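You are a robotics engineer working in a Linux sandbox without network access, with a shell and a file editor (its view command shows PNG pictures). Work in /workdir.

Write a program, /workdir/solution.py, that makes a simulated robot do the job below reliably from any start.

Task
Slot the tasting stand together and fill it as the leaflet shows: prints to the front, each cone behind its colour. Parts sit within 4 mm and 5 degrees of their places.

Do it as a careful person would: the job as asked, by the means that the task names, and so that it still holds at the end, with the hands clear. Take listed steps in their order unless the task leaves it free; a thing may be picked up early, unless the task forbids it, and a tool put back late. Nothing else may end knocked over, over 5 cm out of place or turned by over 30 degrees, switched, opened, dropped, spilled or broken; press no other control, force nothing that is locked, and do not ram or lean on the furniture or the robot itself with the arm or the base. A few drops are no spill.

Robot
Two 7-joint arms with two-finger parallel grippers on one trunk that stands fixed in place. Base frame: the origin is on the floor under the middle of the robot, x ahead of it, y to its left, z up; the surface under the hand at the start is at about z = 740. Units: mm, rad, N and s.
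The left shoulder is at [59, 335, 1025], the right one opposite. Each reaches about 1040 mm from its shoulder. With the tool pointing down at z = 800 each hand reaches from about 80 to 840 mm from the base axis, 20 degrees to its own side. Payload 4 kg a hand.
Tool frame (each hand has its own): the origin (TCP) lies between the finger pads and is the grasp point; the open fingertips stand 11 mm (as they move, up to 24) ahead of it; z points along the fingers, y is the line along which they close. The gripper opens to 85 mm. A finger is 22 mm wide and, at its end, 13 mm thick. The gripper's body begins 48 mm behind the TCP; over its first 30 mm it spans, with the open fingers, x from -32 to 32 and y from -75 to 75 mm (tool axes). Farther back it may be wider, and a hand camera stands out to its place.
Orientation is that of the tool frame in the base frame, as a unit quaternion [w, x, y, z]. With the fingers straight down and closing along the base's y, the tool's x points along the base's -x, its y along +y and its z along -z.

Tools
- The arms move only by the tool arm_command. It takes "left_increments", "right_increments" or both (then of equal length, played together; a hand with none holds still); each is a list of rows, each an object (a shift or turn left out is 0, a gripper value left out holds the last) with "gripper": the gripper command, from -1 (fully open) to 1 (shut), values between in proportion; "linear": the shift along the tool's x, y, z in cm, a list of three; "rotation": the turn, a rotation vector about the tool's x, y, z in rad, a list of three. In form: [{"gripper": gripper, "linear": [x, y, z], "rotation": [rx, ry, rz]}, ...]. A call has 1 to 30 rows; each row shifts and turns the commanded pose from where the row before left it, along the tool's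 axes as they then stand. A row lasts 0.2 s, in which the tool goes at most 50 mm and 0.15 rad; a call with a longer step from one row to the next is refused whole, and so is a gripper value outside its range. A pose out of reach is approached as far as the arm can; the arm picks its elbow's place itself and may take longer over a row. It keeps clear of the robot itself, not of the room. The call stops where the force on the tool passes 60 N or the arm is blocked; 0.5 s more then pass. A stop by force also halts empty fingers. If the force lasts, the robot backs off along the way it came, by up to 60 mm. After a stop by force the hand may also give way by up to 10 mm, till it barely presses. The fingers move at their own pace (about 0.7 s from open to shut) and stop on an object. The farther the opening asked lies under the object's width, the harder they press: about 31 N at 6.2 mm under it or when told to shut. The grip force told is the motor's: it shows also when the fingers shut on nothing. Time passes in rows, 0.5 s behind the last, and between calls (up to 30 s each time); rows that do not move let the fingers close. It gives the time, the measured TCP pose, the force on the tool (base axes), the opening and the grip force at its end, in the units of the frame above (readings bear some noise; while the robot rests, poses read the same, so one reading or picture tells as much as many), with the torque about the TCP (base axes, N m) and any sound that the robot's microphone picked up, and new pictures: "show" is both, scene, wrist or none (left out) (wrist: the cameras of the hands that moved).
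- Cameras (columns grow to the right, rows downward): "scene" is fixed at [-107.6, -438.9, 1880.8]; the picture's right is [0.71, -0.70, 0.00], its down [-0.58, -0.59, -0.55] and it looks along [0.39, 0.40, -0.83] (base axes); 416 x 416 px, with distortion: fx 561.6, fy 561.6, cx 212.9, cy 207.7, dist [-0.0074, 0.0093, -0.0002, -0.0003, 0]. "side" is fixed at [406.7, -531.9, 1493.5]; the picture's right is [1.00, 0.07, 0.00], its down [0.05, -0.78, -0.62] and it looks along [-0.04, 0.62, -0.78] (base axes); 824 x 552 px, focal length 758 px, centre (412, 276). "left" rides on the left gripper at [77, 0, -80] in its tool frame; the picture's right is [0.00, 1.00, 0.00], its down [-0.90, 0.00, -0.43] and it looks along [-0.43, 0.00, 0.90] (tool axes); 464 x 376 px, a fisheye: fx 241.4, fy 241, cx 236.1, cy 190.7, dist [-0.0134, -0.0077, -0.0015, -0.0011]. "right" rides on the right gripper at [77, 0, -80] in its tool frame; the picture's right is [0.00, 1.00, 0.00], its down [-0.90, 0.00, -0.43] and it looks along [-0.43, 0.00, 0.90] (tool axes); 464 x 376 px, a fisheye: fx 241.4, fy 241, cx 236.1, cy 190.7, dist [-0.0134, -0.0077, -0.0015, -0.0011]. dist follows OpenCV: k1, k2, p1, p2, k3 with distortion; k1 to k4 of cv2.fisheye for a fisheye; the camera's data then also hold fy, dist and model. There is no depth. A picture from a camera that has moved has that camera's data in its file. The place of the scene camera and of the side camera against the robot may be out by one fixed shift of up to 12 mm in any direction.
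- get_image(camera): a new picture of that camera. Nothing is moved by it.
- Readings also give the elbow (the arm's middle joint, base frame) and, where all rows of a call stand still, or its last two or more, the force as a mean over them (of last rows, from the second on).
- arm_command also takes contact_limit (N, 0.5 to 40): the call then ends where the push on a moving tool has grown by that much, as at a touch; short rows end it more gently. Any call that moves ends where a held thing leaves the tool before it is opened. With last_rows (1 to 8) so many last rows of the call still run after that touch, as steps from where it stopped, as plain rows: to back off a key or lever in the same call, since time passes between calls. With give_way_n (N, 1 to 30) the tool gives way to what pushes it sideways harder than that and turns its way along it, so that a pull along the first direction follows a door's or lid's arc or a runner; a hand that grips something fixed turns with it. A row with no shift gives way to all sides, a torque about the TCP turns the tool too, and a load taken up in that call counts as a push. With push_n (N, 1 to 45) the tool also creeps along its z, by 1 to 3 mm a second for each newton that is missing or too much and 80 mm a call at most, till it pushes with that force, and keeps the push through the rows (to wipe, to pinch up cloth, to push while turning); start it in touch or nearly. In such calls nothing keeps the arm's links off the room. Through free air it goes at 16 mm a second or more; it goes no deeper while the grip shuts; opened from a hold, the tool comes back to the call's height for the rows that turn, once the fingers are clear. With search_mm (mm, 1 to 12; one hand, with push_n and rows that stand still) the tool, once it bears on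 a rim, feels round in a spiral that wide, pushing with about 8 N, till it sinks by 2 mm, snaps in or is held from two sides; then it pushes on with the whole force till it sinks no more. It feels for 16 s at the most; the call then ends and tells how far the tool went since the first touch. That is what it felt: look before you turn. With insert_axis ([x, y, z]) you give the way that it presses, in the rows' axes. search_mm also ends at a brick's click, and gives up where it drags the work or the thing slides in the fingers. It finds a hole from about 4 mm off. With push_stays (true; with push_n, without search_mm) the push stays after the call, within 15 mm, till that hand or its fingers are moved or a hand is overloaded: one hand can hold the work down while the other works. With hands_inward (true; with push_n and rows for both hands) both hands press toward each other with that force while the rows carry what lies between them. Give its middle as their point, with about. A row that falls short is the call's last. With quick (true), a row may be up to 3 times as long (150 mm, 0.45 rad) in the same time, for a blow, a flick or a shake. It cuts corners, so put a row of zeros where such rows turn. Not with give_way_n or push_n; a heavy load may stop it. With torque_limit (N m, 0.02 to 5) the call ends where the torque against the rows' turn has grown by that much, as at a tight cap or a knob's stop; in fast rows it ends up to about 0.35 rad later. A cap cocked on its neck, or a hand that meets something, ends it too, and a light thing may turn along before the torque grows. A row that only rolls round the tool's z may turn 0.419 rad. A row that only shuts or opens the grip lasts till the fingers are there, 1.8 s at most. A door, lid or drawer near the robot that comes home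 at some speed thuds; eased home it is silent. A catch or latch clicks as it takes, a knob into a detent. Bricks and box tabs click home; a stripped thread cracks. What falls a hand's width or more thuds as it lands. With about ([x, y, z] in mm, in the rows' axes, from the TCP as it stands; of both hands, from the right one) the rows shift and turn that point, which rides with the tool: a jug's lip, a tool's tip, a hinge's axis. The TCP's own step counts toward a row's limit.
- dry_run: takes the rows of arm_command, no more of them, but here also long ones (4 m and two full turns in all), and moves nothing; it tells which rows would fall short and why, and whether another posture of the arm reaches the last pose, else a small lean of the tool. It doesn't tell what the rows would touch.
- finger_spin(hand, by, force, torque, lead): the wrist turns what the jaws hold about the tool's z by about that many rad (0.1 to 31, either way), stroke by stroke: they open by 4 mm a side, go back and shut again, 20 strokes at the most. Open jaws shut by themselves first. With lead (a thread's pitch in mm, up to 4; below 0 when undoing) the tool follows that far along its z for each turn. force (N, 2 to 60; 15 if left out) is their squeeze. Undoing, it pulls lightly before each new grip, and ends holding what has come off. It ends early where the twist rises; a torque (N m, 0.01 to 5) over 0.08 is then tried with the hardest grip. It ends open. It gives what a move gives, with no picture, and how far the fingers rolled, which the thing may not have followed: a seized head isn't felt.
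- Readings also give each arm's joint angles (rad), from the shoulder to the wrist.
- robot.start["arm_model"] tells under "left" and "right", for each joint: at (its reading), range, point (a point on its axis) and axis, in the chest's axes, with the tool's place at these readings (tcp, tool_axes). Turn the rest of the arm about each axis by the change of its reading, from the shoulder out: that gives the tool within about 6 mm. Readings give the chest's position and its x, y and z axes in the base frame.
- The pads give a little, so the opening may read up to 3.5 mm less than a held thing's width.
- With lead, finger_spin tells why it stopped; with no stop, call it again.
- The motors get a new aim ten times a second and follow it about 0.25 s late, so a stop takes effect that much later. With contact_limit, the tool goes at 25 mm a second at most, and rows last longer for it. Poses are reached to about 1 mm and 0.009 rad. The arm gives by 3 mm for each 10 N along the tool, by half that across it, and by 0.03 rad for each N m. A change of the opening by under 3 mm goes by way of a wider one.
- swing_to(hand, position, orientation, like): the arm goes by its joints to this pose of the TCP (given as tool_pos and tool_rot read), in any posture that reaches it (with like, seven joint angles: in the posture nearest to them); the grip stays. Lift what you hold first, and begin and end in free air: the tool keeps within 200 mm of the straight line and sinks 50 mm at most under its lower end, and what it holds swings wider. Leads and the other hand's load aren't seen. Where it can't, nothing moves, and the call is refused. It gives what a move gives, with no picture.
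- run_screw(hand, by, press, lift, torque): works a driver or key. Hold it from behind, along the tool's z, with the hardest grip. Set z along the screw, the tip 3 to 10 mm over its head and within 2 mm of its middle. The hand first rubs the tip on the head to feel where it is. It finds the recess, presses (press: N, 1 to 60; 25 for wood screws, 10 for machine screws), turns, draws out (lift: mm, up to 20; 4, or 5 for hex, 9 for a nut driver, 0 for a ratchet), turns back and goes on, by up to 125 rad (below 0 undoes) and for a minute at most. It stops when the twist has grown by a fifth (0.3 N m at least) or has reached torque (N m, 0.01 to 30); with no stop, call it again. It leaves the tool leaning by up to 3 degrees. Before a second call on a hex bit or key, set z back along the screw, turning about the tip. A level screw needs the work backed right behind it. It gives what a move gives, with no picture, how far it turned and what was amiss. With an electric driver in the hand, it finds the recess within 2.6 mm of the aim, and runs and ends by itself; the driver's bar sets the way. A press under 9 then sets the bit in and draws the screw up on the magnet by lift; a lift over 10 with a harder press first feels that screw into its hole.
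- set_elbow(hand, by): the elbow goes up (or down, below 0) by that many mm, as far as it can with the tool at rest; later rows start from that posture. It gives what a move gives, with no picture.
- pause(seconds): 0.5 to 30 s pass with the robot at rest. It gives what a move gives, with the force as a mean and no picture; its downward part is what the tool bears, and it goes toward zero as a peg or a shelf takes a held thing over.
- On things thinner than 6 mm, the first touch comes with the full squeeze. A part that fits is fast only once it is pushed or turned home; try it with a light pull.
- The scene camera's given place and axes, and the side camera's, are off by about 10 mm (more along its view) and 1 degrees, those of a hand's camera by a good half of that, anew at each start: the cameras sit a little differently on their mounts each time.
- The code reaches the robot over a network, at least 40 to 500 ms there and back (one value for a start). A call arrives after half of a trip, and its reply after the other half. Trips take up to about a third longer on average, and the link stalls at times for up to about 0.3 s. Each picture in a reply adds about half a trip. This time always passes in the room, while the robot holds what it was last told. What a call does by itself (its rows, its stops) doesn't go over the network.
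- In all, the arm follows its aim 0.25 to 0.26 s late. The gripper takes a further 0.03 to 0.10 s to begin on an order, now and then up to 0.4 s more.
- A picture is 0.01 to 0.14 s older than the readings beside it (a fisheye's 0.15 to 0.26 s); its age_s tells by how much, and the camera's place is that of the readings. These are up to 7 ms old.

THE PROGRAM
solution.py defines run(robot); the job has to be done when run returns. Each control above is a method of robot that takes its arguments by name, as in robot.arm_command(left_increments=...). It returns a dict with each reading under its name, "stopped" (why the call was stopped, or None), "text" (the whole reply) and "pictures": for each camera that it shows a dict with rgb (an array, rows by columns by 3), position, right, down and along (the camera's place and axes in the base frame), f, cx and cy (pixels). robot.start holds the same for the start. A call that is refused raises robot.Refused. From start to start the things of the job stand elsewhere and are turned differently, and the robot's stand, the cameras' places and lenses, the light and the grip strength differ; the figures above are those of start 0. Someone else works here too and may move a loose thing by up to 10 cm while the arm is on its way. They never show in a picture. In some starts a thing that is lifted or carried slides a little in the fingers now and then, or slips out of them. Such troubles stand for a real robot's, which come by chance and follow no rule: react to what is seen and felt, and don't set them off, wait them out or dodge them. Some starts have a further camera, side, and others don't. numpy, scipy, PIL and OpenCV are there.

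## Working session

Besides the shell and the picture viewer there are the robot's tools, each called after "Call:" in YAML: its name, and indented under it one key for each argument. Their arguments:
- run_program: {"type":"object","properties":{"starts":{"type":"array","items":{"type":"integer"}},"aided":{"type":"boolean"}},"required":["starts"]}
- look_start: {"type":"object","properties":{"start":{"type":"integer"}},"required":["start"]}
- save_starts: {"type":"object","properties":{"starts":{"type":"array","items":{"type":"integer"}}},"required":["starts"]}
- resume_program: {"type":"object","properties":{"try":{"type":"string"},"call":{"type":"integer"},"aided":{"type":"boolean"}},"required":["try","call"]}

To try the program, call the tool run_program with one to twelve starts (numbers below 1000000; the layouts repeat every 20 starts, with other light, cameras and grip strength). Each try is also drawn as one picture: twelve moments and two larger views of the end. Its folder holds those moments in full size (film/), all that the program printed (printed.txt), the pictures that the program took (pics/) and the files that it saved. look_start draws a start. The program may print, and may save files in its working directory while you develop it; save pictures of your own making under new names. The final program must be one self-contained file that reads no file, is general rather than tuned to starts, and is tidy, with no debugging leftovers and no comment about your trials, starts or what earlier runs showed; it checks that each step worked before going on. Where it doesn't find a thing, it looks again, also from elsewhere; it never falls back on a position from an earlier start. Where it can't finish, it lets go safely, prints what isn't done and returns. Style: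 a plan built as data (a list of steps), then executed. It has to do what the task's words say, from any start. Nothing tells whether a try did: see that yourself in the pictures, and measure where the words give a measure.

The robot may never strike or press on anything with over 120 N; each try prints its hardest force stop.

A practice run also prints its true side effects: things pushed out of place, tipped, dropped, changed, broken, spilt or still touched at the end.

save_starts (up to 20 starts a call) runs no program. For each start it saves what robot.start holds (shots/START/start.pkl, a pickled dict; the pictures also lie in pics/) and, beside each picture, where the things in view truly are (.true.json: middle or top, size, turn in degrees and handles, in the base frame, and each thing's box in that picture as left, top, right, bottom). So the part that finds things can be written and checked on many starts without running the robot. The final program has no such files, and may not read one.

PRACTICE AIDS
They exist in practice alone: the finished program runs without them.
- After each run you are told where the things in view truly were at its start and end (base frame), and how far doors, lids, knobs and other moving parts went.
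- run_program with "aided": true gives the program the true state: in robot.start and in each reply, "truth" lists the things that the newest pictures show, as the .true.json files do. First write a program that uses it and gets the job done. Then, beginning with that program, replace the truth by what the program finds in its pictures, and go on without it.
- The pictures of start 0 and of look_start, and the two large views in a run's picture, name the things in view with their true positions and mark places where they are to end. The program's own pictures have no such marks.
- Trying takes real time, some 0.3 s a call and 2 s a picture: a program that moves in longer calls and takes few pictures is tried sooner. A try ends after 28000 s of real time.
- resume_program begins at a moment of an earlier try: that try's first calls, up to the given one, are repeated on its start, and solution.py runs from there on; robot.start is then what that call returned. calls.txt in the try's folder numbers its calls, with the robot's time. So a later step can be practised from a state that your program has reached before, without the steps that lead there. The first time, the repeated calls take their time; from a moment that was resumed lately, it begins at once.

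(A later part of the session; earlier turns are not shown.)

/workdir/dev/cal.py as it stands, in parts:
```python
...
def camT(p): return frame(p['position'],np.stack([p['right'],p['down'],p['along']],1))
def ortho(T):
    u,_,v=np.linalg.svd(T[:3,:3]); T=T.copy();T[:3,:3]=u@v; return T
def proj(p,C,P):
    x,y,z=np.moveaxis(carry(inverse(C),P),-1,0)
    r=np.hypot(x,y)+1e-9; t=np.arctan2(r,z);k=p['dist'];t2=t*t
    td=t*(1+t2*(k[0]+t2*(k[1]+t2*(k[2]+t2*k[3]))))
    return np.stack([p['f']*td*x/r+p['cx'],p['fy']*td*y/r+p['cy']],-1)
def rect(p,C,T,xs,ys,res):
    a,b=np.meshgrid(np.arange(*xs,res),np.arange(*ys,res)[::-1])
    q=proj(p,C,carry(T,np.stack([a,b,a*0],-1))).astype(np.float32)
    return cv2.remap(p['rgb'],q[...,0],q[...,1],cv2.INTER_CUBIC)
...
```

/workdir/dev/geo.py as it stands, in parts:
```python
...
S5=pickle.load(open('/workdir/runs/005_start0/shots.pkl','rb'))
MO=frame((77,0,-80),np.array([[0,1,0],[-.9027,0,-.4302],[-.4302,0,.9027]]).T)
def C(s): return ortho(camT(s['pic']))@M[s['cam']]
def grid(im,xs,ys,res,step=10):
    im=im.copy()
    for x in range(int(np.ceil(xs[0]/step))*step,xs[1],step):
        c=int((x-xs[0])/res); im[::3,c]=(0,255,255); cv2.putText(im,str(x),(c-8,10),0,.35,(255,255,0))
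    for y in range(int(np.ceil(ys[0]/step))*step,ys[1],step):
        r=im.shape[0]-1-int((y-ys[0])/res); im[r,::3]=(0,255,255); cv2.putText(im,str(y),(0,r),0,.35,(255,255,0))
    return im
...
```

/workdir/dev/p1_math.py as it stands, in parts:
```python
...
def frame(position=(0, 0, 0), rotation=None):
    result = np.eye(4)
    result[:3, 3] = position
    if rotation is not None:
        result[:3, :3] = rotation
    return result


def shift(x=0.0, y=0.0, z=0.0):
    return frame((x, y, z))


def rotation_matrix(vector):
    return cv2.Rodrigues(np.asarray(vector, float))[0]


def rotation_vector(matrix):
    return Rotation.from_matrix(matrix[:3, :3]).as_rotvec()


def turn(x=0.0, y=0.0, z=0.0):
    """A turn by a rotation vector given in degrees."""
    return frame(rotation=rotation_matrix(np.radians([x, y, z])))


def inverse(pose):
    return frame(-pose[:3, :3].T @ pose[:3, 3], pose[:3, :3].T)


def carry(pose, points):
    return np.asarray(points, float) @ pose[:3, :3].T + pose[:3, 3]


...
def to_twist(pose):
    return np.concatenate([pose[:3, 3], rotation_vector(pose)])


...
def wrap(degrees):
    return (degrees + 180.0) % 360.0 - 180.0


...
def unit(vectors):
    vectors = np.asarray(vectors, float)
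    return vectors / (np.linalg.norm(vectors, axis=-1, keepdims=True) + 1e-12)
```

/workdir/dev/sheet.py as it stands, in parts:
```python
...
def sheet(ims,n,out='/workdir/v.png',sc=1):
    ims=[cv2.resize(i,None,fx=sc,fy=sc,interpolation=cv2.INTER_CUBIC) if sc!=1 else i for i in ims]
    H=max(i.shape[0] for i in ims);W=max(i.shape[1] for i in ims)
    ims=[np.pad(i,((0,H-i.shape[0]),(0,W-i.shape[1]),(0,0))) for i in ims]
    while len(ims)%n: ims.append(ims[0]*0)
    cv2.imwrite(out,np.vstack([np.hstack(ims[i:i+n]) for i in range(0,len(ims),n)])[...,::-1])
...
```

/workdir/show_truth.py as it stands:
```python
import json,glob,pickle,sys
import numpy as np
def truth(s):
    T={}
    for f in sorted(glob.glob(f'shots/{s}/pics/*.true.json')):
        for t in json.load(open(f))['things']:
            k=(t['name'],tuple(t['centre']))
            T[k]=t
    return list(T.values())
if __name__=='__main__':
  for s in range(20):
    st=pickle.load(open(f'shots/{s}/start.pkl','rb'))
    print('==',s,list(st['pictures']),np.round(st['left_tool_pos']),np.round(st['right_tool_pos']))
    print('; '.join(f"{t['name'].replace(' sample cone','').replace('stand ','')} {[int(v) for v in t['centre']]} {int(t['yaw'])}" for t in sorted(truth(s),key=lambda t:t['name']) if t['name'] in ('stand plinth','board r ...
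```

```bash
cd /workdir; tail -11 runs/007_start0/log.txt | cut -c1-110; cat > dev/geo2.py <<'E'
from geo import *
D=pickle.load(open('/workdir/runs/007_start0/D.pkl','rb'))
r=D[0][2]; T=frame(r['left_tool_pos'],qR(r['left_tool_rot'])); out={}
for tag,rows,r in D[1:]:
    for w in rows: T=T@frame(np.array(w.get('linear',[0,0,0]))*10,rotation_matrix(w.get('rotation',[0,0,0])))
    m=frame(r['left_tool_pos'],qR(r['left_tool_rot']))
    out.setdefault(tag,[]).append(np.r_[m[:3,3]-T[:3,3],1000*rotation_vector(m@inverse(T))])
for k,v in out.items():
    v=np.array(v); print(k,' '.join('(%.1f %.1f %.1f)'%tuple(a[:3]) for a in v[:8]),'rot sd',v[:,3:].std(0).round(1))
S=pickle.load(open('/workdir/runs/007_start0/shots.pkl','rb'))
ims=[]
for i in (3,7):
    tool=ortho(camT(S[i-1]['pic']))@inverse(MO); print(S[i]['read']['left_grip_width'])
    # plane x = 0 of the tool, seen from the camera side or the other
    ims.append(grid(rect(S[i]['pic'],C(S[i]),tool@frame(rotation=np.array([[0,1,0],[0,0,-1],[-1,0,0]]).T),(-80,80),(-30,170),.3),(-80,80),(-30,170),.3))
tool=ortho(camT(S[10]['pic']))@inverse(MO)
ims.append(grid(rect(S[11]['pic'],C(S[11]),tool@frame(rotation=np.array([[1,0,0],[0,0,-1],[0,1,0]]).T),(-100,110),(-30,170),.3),(-100,110),(-30,170),.3))
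top=np.hstack(ims)
bot=np.hstack([S[i]['pic']['rgb'] for i in (11,13,15,17)])[:,:top.shape[1]]
cv2.imwrite('/workdir/v.png',np.vstack([top,bot])[...,::-1])
E
cd dev; python3 geo2.py
```

```text
left to [ 420  120 1000] err [ 0.2  2.6 -2. ] [ 0.     0.004 -0.004] F [-0.6, 0.3, 1.1] w 0.0 q [-0.012, 0.4, 
left to [ 406.  293. 1000.] err [ 0.2 -0.5  3.2] [-0.003 -0.     0.006] F [-0.7, 0.8, -0.2] w 16.7 q [-0.188, 
left to [406. 293. 852.] err [-3.  -1.4 -0.3] [ 0.004 -0.001 -0.004] F [0.3, 0.1, 0.8] w 16.7 q [-0.11, 0.408,
STOP stopped in row 2 (left hand): the force on the tool changed by as much as was asked; the commanded pose n
left to [406. 293. 812.] err [ 0.3  0.1 26.5] [ 0.005 -0.006 -0.004] F [-0.7, 0.4, 2.5] w 17.3 q [-0.099, 0.43
grip 0.0 23.3 [0.3, 0.2, 10.2] [0.08, -0.26, 0.01]
left to [406. 293. 842.] err [ 1.3 -0.3 -0.2] [ 0.007  0.002 -0.001] F [3.2, 0.0, 7.0] w 0.0 q [-0.101, 0.438,
left to [ 406.  293. 1012.] err [-1.8  0.4 -2.9] [-0.     0.013 -0.001] F [0.4, -0.5, -0.2] w 0.0 q [-0.197, 0
left to [ 420   60 1012] err [ 1.5  1.6 -2. ] [-0.004  0.002  0.006] F [0.3, -0.5, 0.2] w 0.0 q [0.494, 0.379,
left to [420  60 980] err [ 0.3 -1.2  1.3] [ 0.002 -0.006 -0.008] F [-0.4, 0.0, 0.4] w 0.0 q [0.506, 0.401, -0
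left to [420  60 980] err [ 0.2 -1.4 -1.7] [-0.002  0.002 -0.004] F [0.1, -0.1, 0.7] w 0.0 q [0.044, 0.579, -0
tiny (-0.0 0.0 0.0) (-0.0 0.0 0.0) (-0.0 0.0 0.0) (-0.0 0.0 0.0) (-0.0 0.0 0.0) (-0.0 0.0 0.1) (-0.0 0.0 0.1) (-0.0 0.0 0.1) rot sd [0. 0. 0.]
down1 (-0.1 0.0 -0.2) (-0.0 -0.1 -0.4) (-0.6 -0.7 -0.3) (-0.6 -0.7 -0.2) (-0.0 -1.5 0.0) (-0.8 -0.6 -0.1) (-0.7 -0.6 -0.1) (0.2 -1.1 -0.3) rot sd [0. 0. 0.]
ypm (-0.8 -0.2 0.0) (-0.8 0.8 -0.1) (-1.5 0.6 -1.0) (-0.6 1.0 -0.8) (-0.6 0.1 -0.7) (-1.3 0.2 0.2) (-0.6 -0.2 0.0) (0.2 0.5 -1.0) rot sd [0. 0. 0.]
zpm20 (0.1 -0.1 0.8) (-0.6 -0.2 -0.3) (-0.1 -1.6 -2.0) (-0.0 -1.5 -1.1) (0.2 -1.8 -0.4) (-0.7 -1.1 1.3) (-1.7 -0.3 0.9) (-2.4 -1.0 0.5) rot sd [0.  0.6 0. ]
zpm20slow (0.0 -0.8 -0.4) (-0.2 -0.1 -1.2) (-0.4 0.3 1.1) (0.8 -0.6 1.1) (0.2 -0.0 -0.7) (0.5 -0.2 0.1) (-0.3 0.8 0.6) (-1.0 -0.3 0.3) rot sd [0. 0. 0.]
cl (-0.4 -0.7 0.0) (-0.0 -0.1 -0.2) (-0.0 -0.3 0.1) (-0.5 -0.5 -1.1) (-0.7 -0.4 -1.3) (-0.1 -0.7 -0.5) (0.4 -0.3 -0.4) (-0.0 -0.4 -0.7) rot sd [0. 1. 0.]
rot (-0.0 -0.4 -0.6) (-0.8 0.1 -0.5) (-0.1 -0.3 -0.7) (-0.1 -0.3 -0.5) (-0.1 -0.4 0.8) (-0.1 -0.5 0.9) rot sd [0.  0.9 0.9]
49.3
17.1
```

View /workdir/v.png

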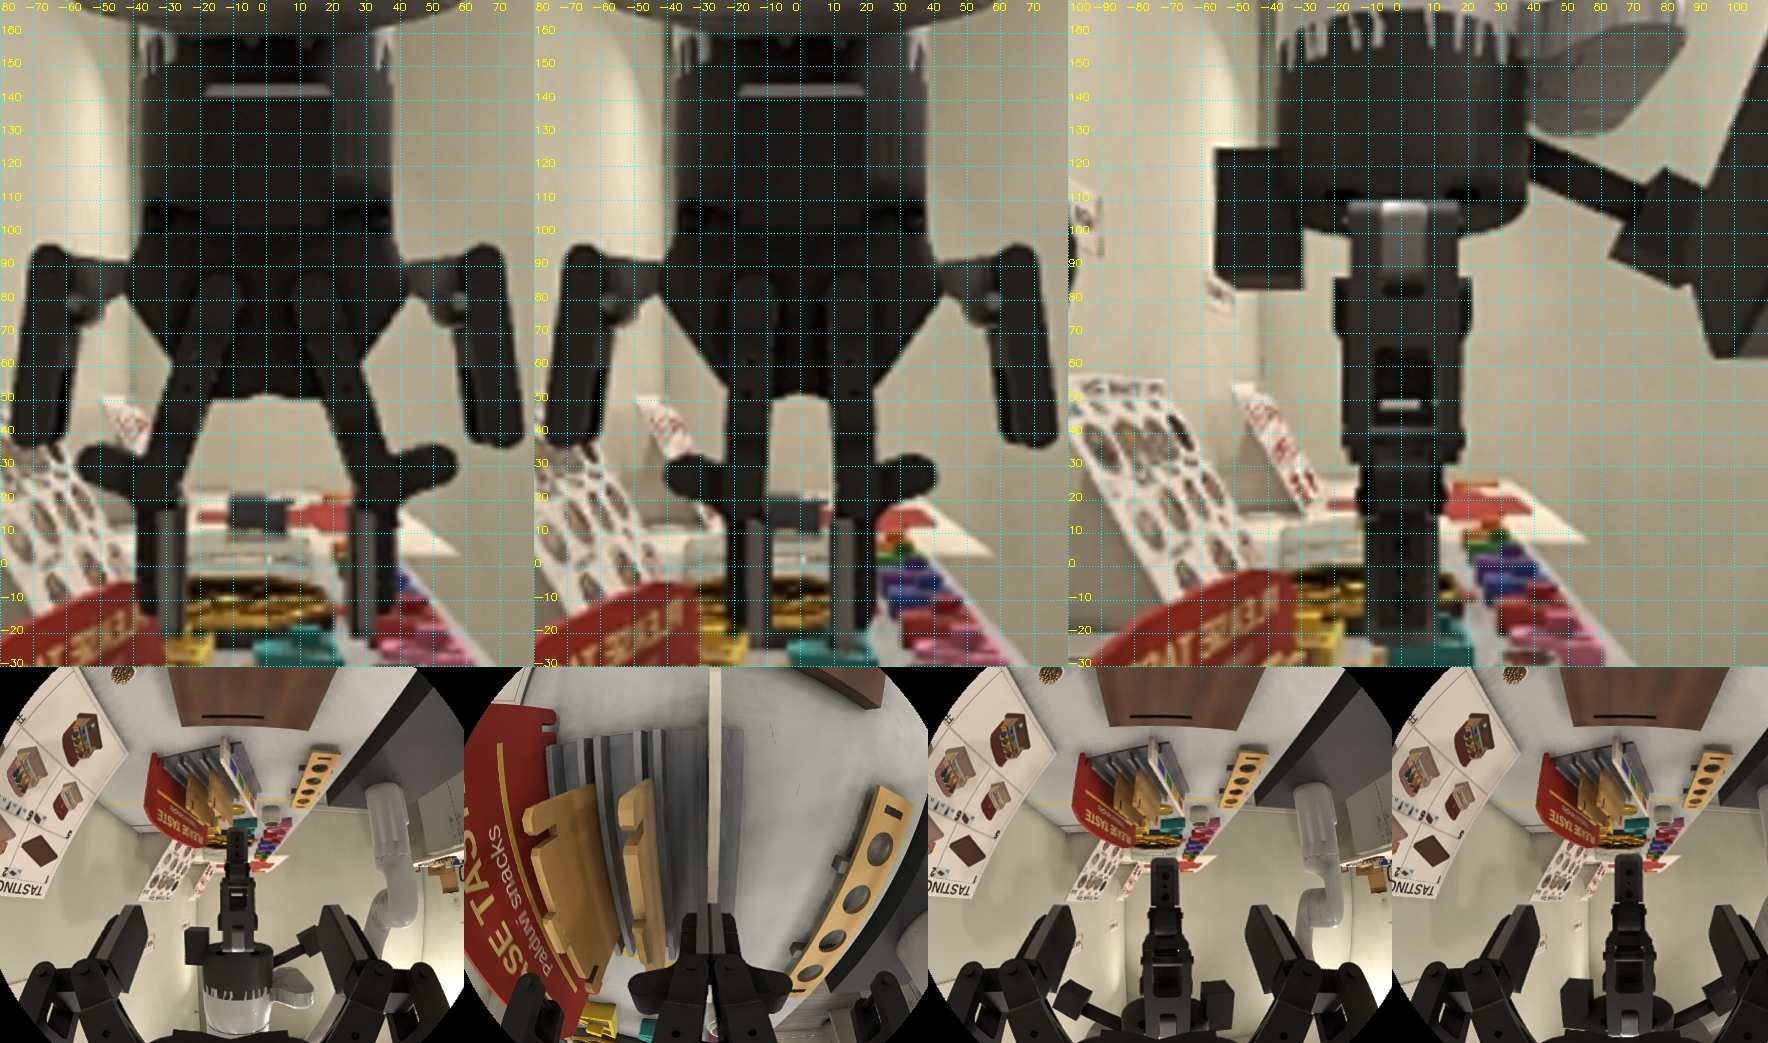

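```bash
cd /workdir; cat > dev/geo3.py <<'E'
from geo import *
S=pickle.load(open('/workdir/runs/007_start0/shots.pkl','rb'))
S6=pickle.load(open('/workdir/runs/006_start0/shots.pkl','rb'))
side=[(-40,0),(40,0),(40,15),(66,15),(66,89),(53.3,89),(53.3,69),(46.7,69),(46.7,89),(12,89),(12,99),(-12,99),(-12,89),(-46.7,89),(-46.7,69),(-53.3,69),(-53.3,89),(-66,89),(-66,15),(-40,15)]
rail=[(-131,0),(131,0),(131,50),(-131,50)]
sign=[(-131,0),(131,0),(131,105),(110,122),(55,133),(-55,133),(-110,122),(-131,105)]
def draw(s,k=2):
    im=cv2.resize(s['pic']['rgb'],None,fx=k,fy=k,interpolation=cv2.INTER_CUBIC)
    for o,c in((rail,(406,293)),(side,(446,304)),(side,(487,315)),(sign,(528,326))):
        T=shift(*c,746)@turn(z=-75)
        for y in(-3,3):
            o=np.array(o,float);P=np.concatenate([np.linspace(a,b,12) for a,b in zip(o,np.roll(o,-1,0))])
            q=(proj(s['pic'],C(s),carry(T,np.c_[P[:,0],P[:,0]*0+y,P[:,1]]))+.5)*k-.5
            cv2.polylines(im,[(q*16).astype(np.int32)],True,(0,255,255),1,cv2.LINE_AA,4)
    return im
sheet([draw(S[12]),draw(S6[7])],2)
print(S[12]['read']['left_tool_pos'],S[12]['read']['left_force'],S[12]['read']['left_torque'],[ (t['name'],t['centre'],t['tilt']) for t in S[13]['truth'] if 'board' in t['name']])
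E
cd dev; python3 geo3.py
```

```text
[406.0, 292.8, 838.5] [0.1, 1.9, 2.6] [0.02, -0.1, 0.05] [('side board', [443.0, 303.0, 795.0], 6), ('side board', [487.0, 315.0, 795.0], 0), ('sign board', [528.0, 326.0, 813.0], 0), ('board rest', [467.0, 310.0, 752.0], 0)]
```

View /workdir/v.png

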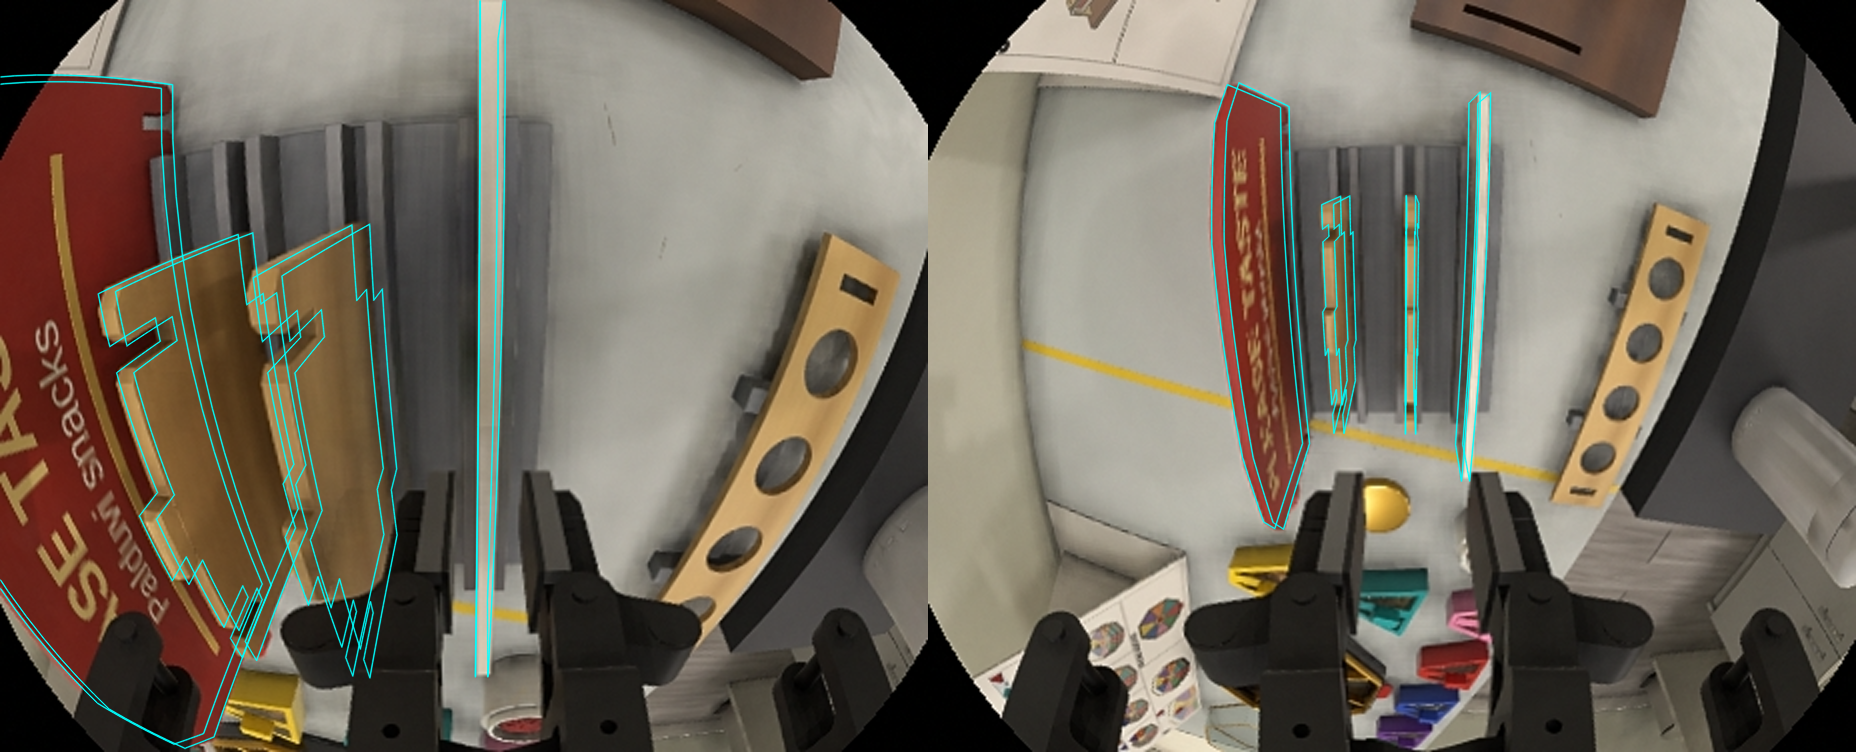

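```bash
cd /workdir; cat > dev/geo4.py <<'E'
from geo import *
S7=pickle.load(open('/workdir/runs/007_start0/shots.pkl','rb'))
for h in('left','right'):
  o=[]
  for s in S+S7:
    if s['cam']==h:
        tool=ortho(camT(s['pic']))@inverse(MO); m=frame(s['read'][h+'_tool_pos'],qR(s['read'][h+'_tool_rot']))
        o.append(np.r_[tool[:3,3]-m[:3,3],to_twist(inverse(m)@tool)*[1,1,1,1e3,1e3,1e3]])
  o=np.array(o);print(h,o.mean(0),o.std(0))
ims=[]
T=shift(260,316,760)@turn(z=-86)
ims.append(grid(rect(S5[9]['pic'],C(S5[9]),T,(-140,140),(-40,40),.17),(-140,140),(-40,40),.17))
T=shift(406,293,746)@turn(z=-75)@shift(y=-3)@turn(x=90)
ims.append(grid(rect(S5[12]['pic'],C(S5[12]),T,(-140,140),(-5,60),.17),(-140,140),(-5,60),.17))
T=shift(413,-223,740)@turn(z=7)@turn(x=90)
a=grid(rect(S5[25]['pic'],C(S5[25]),T@turn(y=180),(-160,160),(-5,140),.3),(-160,160),(-5,140),.3)
T=shift(529,-5,740)@turn(z=-90)@turn(x=90)
b=grid(rect(S5[29]['pic'],C(S5[29]),T,(-40,40),(-25,85),.2),(-40,40),(-25,85),.2)
W=ims[0].shape[1]; a=np.pad(a,((0,b.shape[0]-a.shape[0]),(0,0),(0,0))); c=np.hstack([a,b]); ims.append(np.pad(c,((0,0),(0,W-c.shape[1]),(0,0))))
cv2.imwrite('/workdir/v.png',np.vstack(ims)[...,::-1])
E
cd dev; python3 geo4.py
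```

```text
left [ 0.028  0.095 -0.462 -0.139  0.022  0.462  0.072 -1.325 -0.713] [0.169 0.116 0.099 0.121 0.131 0.099 1.548 1.145 0.683]
right [ 0.171  0.589  0.988 -0.906  0.037 -0.357 -1.195 -1.351 -0.616] [0.124 0.113 0.133 0.456 0.324 0.369 1.209 1.363 0.586]
```

View /workdir/v.png

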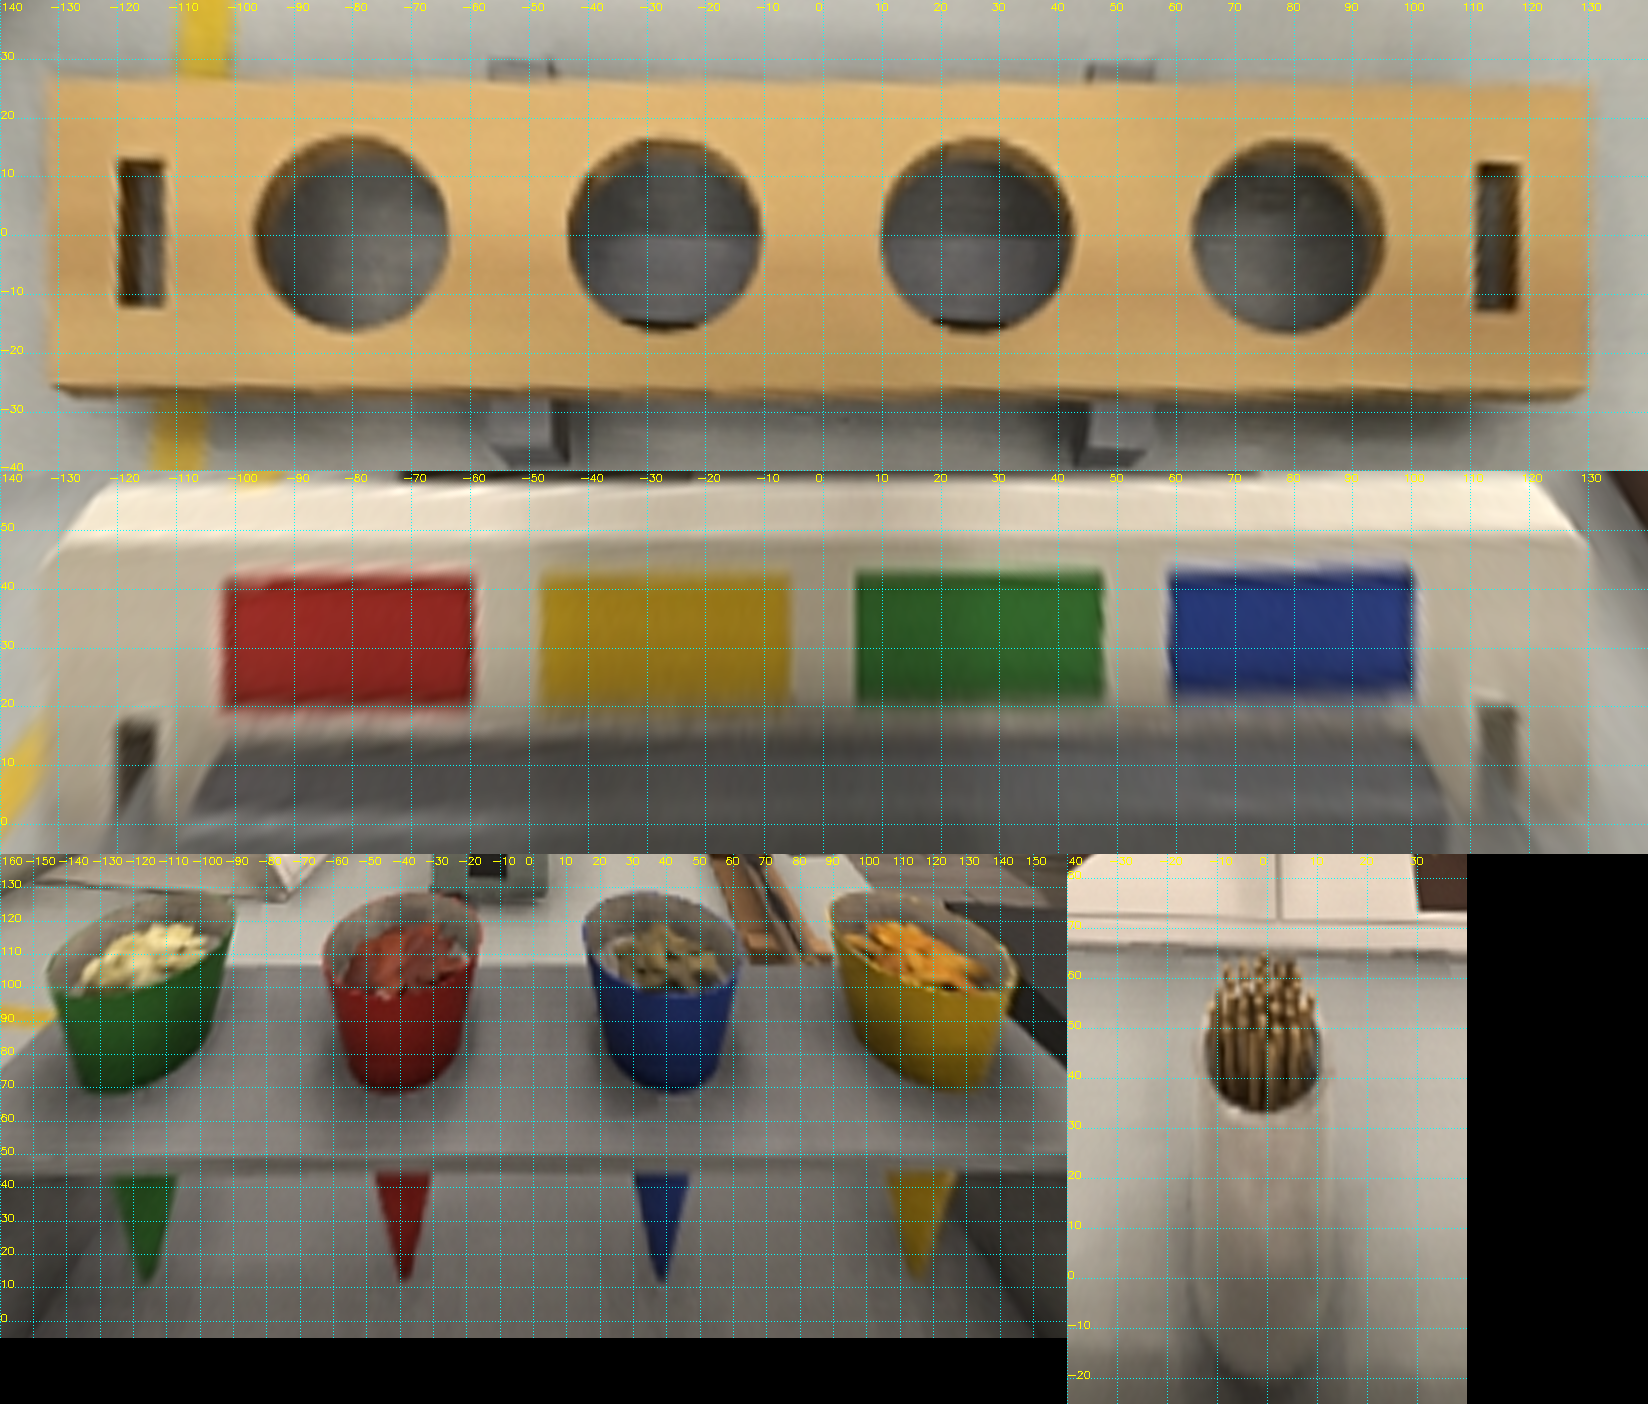

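```bash
cd /workdir/dev; cat > kin_test.py <<'E'
from geo import *
sys.path.insert(0,'/workdir'); from show_truth import truth
st=pickle.load(open('/workdir/shots/0/start.pkl','rb'))
def fk(h,q,st=st):
    m=st['arm_model'][h]; T=np.eye(4); A=[];P=[]
    for a,p,q0,qi in zip(m['axis'],m['point'],m['at'],q):
        a=unit(a);p=np.array(p)+st['chest position']; A.append(T[:3,:3]@a);P.append(carry(T,p))
        R=rotation_matrix(a*(qi-q0)); T=T@frame(p-R@p,R)
    T=T@frame(np.array(m['tcp'])+st['chest position'],np.array(m['tool_axes']).T)
    A=np.array(A);P=np.array(P)
    return T,np.vstack([np.cross(A,T[:3,3]-P).T,A.T])
def tp(r,h): return frame(r[h+'_tool_pos'],qR(r[h+'_tool_rot']))
for run,SS in(('5',S5),('6',S)):
  prev={}
  for i,s in enumerate(SS[:26]):
    h=s['cam']
    if h not in('left','right'): continue
    r=s['read'];q=np.array(r[h+'_joint angles']);T=tp(r,h)
    if h in prev and run=='5':
        q0,T0=prev[h];qq=q0.copy();F0=fk(h,q0)[0];F1=fk(h,q)[0];w=rotation_vector(F1@inverse(F0))
        for t in np.linspace(0,1,40):
            G=frame(F0[:3,3]*(1-t)+F1[:3,3]*t,rotation_matrix(w*t)@F0[:3,:3])
            for k in range(2):
                F,J=fk(h,qq);qq+=np.linalg.pinv(J)@np.r_[G[:3,3]-F[:3,3],rotation_vector(G@inverse(F))]
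        if i in(1,2,3,12,13,14,18,19,20,21,22,25,26): print(i,h,'fk err %.1f'%gap(fk(h,q)[0],T)[0],'dq',(q-q0).round(2),'pred-act',(qq-q).round(2))
    prev[h]=q,T
for s in range(20):
    T=truth(s);g=[t for t in T if t['name']=='sign board'][0];F=inverse(shift(*g['centre'])@turn(z=g['yaw']))
    print(s,[tuple(carry(F,t['centre'])[:2].round().astype(int).tolist()) for t in T if t['name'] in('side board','label rail')],''.join(t['name'][0] for t in sorted([t for t in T if 'sample' in t['name']],key=lambda t:t['centre'][0])),end=' | ')
E
python3 kin_test.py; cat > col_test.py <<'E'
from geo import *
sys.path.insert(0,'/workdir'); from show_truth import truth
out={}
for s in range(20):
    st=pickle.load(open(f'/workdir/shots/{s}/start.pkl','rb'));T={t['name']:shift(*t['centre'])@turn(z=t['yaw']) for t in truth(s)}
    for h in('left','right'):
        p=st['pictures'][h];Cm=ortho(camT(p));im=p['rgb'].astype(np.float32)
        def col(P):
            q=proj(p,Cm,P);ok=(q[:,0]>20)&(q[:,0]<444)&(q[:,1]>10)&(q[:,1]<235)
            if ok.mean()<.6: return None
            return np.median(im[q[ok,1].round().astype(int),q[ok,0].round().astype(int)],0)
        a,b=np.meshgrid(np.linspace(-1,1,15),np.linspace(-1,1,15));a=a.ravel();b=b.ravel()
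        px=im[40:235,60:400].reshape(-1,3);sat=1-px.min(1)/(px.max(1)+1);px=px[sat<.25];px=px[px.sum(1)>np.percentile(px.sum(1),40)];w=np.median(px,0)
        out.setdefault('white',[]).append(w)
        F={'plinth':carry(T['stand plinth'],np.c_[a*90,b*60,a*0+12]),'shelf':carry(T['cone shelf'],np.c_[a*120,np.sign(b+.01)*19,a*0+3]),'sign':carry(T['sign board'],np.c_[a*100,a*0,b*25+30]),'side':carry(T['side board'],np.c_[a*40,a*0,b*8+30])}
        for k,P in F.items():
            c=col(P)
            if c is not None: out.setdefault(k,[]).append(c/w)
for k,v in out.items():
    v=np.array(v,np.float32)
    if k=='white': print(k,v.min(0),v.max(0),(v[:,0]/v[:,2]).min(),(v[:,0]/v[:,2]).max()); continue
    hsv=cv2.cvtColor(v[None],cv2.COLOR_RGB2HSV)[0];hsv[:,0]=wrap(hsv[:,0]);print(k,len(v),np.percentile(hsv,[0,10,50,90,100],axis=0).T.round(2).tolist())
for i,pts in((25,dict(yellow=(112,182),blue=(190,186),red=(280,186),green=(352,185),ytip=(128,150),btip=(196,152),rtip=(272,152),gtip=(337,153),carrier=(235,190),tape=(420,196),tray=(167,275))),(12,dict(lb=(155,118),lg=(213,115),ly=(276,116),lr=(335,119),railface=(246,116),railtop=(246,129),side=(245,170),sidetop=(200,200),rack=(240,92),gold=(388,163),text=(200,233))),(29,dict(pot=(232,175),pick=(232,205),table=(300,190)))):
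    im=S5[i]['pic']['rgb'].astype(np.float32);w=np.array([190,184,176.]) if i!=12 else np.median(im[20:60,200:300].reshape(-1,3),0)
    print(w,{k:cv2.cvtColor((im[y-1:y+2,x-1:x+2].mean((0,1))/w).astype(np.float32)[None,None],cv2.COLOR_RGB2HSV)[0,0].astype(float).round(2).tolist() for k,(x,y) in pts.items()})
E
python3 col_test.py 2>&1 | sed 's/\([0-9]\.[0-9][0-9]\)[0-9]*/\1/g'
```

```text
1 left fk err 0.3 dq [-0.11  0.31 -0.04 -0.43 -0.14  0.36  0.27] pred-act [ 0. -0.  0.  0. -0. -0.  0.]
2 left fk err 0.5 dq [-0.05 -0.22 -0.17  0.44  0.3  -0.33  0.42] pred-act [ 0. -0.  0.  0. -0. -0.  0.]
3 left fk err 1.0 dq [-0.23  0.42 -0.71 -0.02  0.53  0.44  0.42] pred-act [ 0.09 -0.34  0.49  0.   -0.38 -0.35  0.3 ]
12 left fk err 0.1 dq [-0.03 -0.17 -0.03  0.45  0.31 -0.3  -0.45] pred-act [ 0.  0. -0.  0.  0.  0. -0.]
13 left fk err 0.7 dq [ 0.01  0.31 -0.11 -0.45 -0.21  0.46  1.18] pred-act [-0.   -0.01  0.01 -0.   -0.01 -0.02  0.01]
14 left fk err 0.5 dq [ 0.14  0.3  -0.33 -0.03  0.2   0.4   0.49] pred-act [-0.1  -0.19  0.22 -0.   -0.11 -0.26  0.13]
18 right fk err 0.6 dq [-0.07  0.32 -0.01 -0.43 -0.12  0.36  0.28] pred-act [-0.  0. -0. -0.  0.  0. -0.]
19 right fk err 0.5 dq [ 0.23 -0.32  0.26  0.37 -0.   -0.4  -0.95] pred-act [ 0. -0.  0.  0. -0. -0.  0.]
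20 right fk err 0.3 dq [ 0.13 -0.    0.21 -0.09 -0.13  0.03 -0.64] pred-act [ 0. -0.  0.  0. -0. -0.  0.]
21 right fk err 0.3 dq [ 0.08 -0.01  0.2  -0.03 -0.13 -0.   -0.63] pred-act [ 0. -0.  0.  0. -0. -0.  0.]
22 right fk err 0.7 dq [ 0.07 -0.02  0.16  0.02 -0.1  -0.02 -0.5 ] pred-act [ 0. -0.  0.  0. -0. -0.  0.]
25 right fk err 0.8 dq [ 0.55  0.21  0.11 -0.15  0.37  0.29 -0.6 ] pred-act [ 0. -0.  0.  0. -0. -0.  0.]
Traceback (most recent call last):
  File "/workdir/dev/col_test.py", line 15, in <module>
    F={'plinth':carry(T['stand plinth'],np.c_[a*90,b*60,a*0+12]),'shelf':carry(T['cone shelf'],np.c_[a*120,np.sign(b+.01)*19,a*0+3]),'sign':carry(T['sign board'],np.c_[a*100,a*0,b*25+30]),'side':carry(T['side board'],np.c_[a*40,a*0,b*8+30])}
                      ~^^^^^^^^^^^^^^^^
KeyError: 'stand plinth'
Traceback (most recent call last):
  File "/workdir/dev/kin_test.py", line 28, in <module>
    T=truth(s);g=[t for t in T if t['name']=='sign board'][0];F=inverse(shift(*g['centre'])@turn(z=g['yaw']))
                 ~~~~~~~~~~~~~~~~~~~~~~~~~~~~~~~~~~~~~~~~~^^^
IndexError: list index out of range
```

```bash
cd /workdir/dev; sed -i "s#f'shots/#f'/workdir/shots/#g" ../show_truth.py; python3 kin_test.py | tail -1; python3 col_test.py 2>&1 | sed 's/\([0-9]\.[0-9][0-9]\)[0-9]*/\1/g'; cd ..; for r in runs/00[4-7]*; do echo $r $(stat -c %Y $r/solution.py) $(stat -c %Y $r/film.png) $(ls $r); done
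```

```text
0 [(0, -85), (0, -42), (0, -126)] ybrg | 1 [(0, -84), (0, -41), (0, -126)] ybrg | 2 [(0, -85), (0, -42), (1, -126)] ybrg | 3 [(1, -84), (0, -42), (1, -126)] ybrg | 4 [(0, -84), (-1, -42), (0, -126)] ybrg | 5 [(-1, -84), (-1, -42), (-1, -126)] ybrg | 6 [(0, -85), (0, -43), (0, -126)] ybrg | 7 [(0, -84), (0, -41), (-1, -125)] ybrg | 8 [(0, -84), (0, -41), (1, -125)] ybrg | 9 [(-1, -84), (0, -43), (0, -126)] ybrg | 10 [(-1, -85), (0, -42), (0, -127)] ybrg | 11 [(1, -84), (0, -43), (1, -127)] ybrg | 12 [(0, -84), (0, -42), (-1, -126)] ybrg | 13 [(-1, -84), (0, -42), (-1, -126)] ybrg | 14 [(1, -83), (1, -42), (1, -126)] ybrg | 15 [(0, -84), (0, -42), (0, -126)] ybrg | 16 [(1, -84), (0, -43), (1, -127)] ybrg | 17 [(-1, -84), (0, -42), (0, -126)] ybrg | 18 [(0, -85), (0, -42), (0, -126)] ybrg | 19 [(0, -84), (0, -42), (-1, -126)] ybrg | white [154. 158. 151.] [246. 240. 239.] 0.92 1.28
plinth 39 [[15.22, 17.16, 19.24, 20.32, 21.21], [0.3, 0.32, 0.35, 0.39, 0.41], [0.5, 0.54, 0.57, 0.62, 0.65]]
sign 15 [[2.49, 6.92, 8.73, 11.23, 14.05], [0.5, 0.56, 0.63, 0.69, 0.69], [0.61, 0.64, 0.69, 0.85, 0.93]]
side 19 [[-94.75, 27.04, 32.14, 34.03, 34.91], [0.04, 0.38, 0.51, 0.57, 0.59], [0.49, 0.53, 0.68, 0.93, 1.1]]
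shelf 14 [[34.34, 35.16, 38.11, 47.1, 60.92], [0.15, 0.18, 0.34, 0.41, 0.44], [0.76, 0.8, 1.05, 1.17, 1.45]]
[190. 184. 176.] {'yellow': [45.58, 0.87, 0.51], 'blue': [227.8, 0.68, 0.39], 'red': [3.64, 0.8, 0.52], 'green': [112.46, 0.58, 0.37], 'ytip': [44.34, 0.63, 0.53], 'btip': [227.19, 0.67, 0.4], 'rtip': [3.34, 0.8, 0.49], 'gtip': [112.51, 0.59, 0.37], 'carrier': [6.37, 0.02, 0.63], 'tape': [29.09, 0.11, 1.13], 'tray': [6.57, 0.66, 0.98]}
[176. 173. 162.] {'lb': [228.12, 0.67, 0.71], 'lg': [116.11, 0.54, 0.56], 'ly': [45.27, 0.81, 0.85], 'lr': [2.73, 0.74, 0.82], 'railface': [36.37, 0.15, 0.86], 'railtop': [29.72, 0.08, 1.06], 'side': [34.06, 0.56, 0.65], 'sidetop': [35.72, 0.47, 1.2], 'rack': [225.6, 0.06, 0.47], 'gold': [41.11, 0.71, 0.99], 'text': [35.92, 0.57, 0.9]}
[190. 184. 176.] {'pot': [32.33, 0.13, 0.79], 'pick': [33.47, 0.59, 0.46], 'table': [49.04, 0.04, 1.01]}
runs/004_start0 1797842904 0 calls.txt film film.png pics printed.txt shots.pkl solution.py
runs/005_start0 1797843037 0 calls.txt film film.png log.txt pics printed.txt shots.pkl solution.py
runs/006_start0 1797843479 0 calls.txt film film.png log.txt pics printed.txt shots.pkl solution.py
runs/007_start0 1797844029 0 D.pkl calls.txt film film.png log.txt pics printed.txt shots.pkl solution.py
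```

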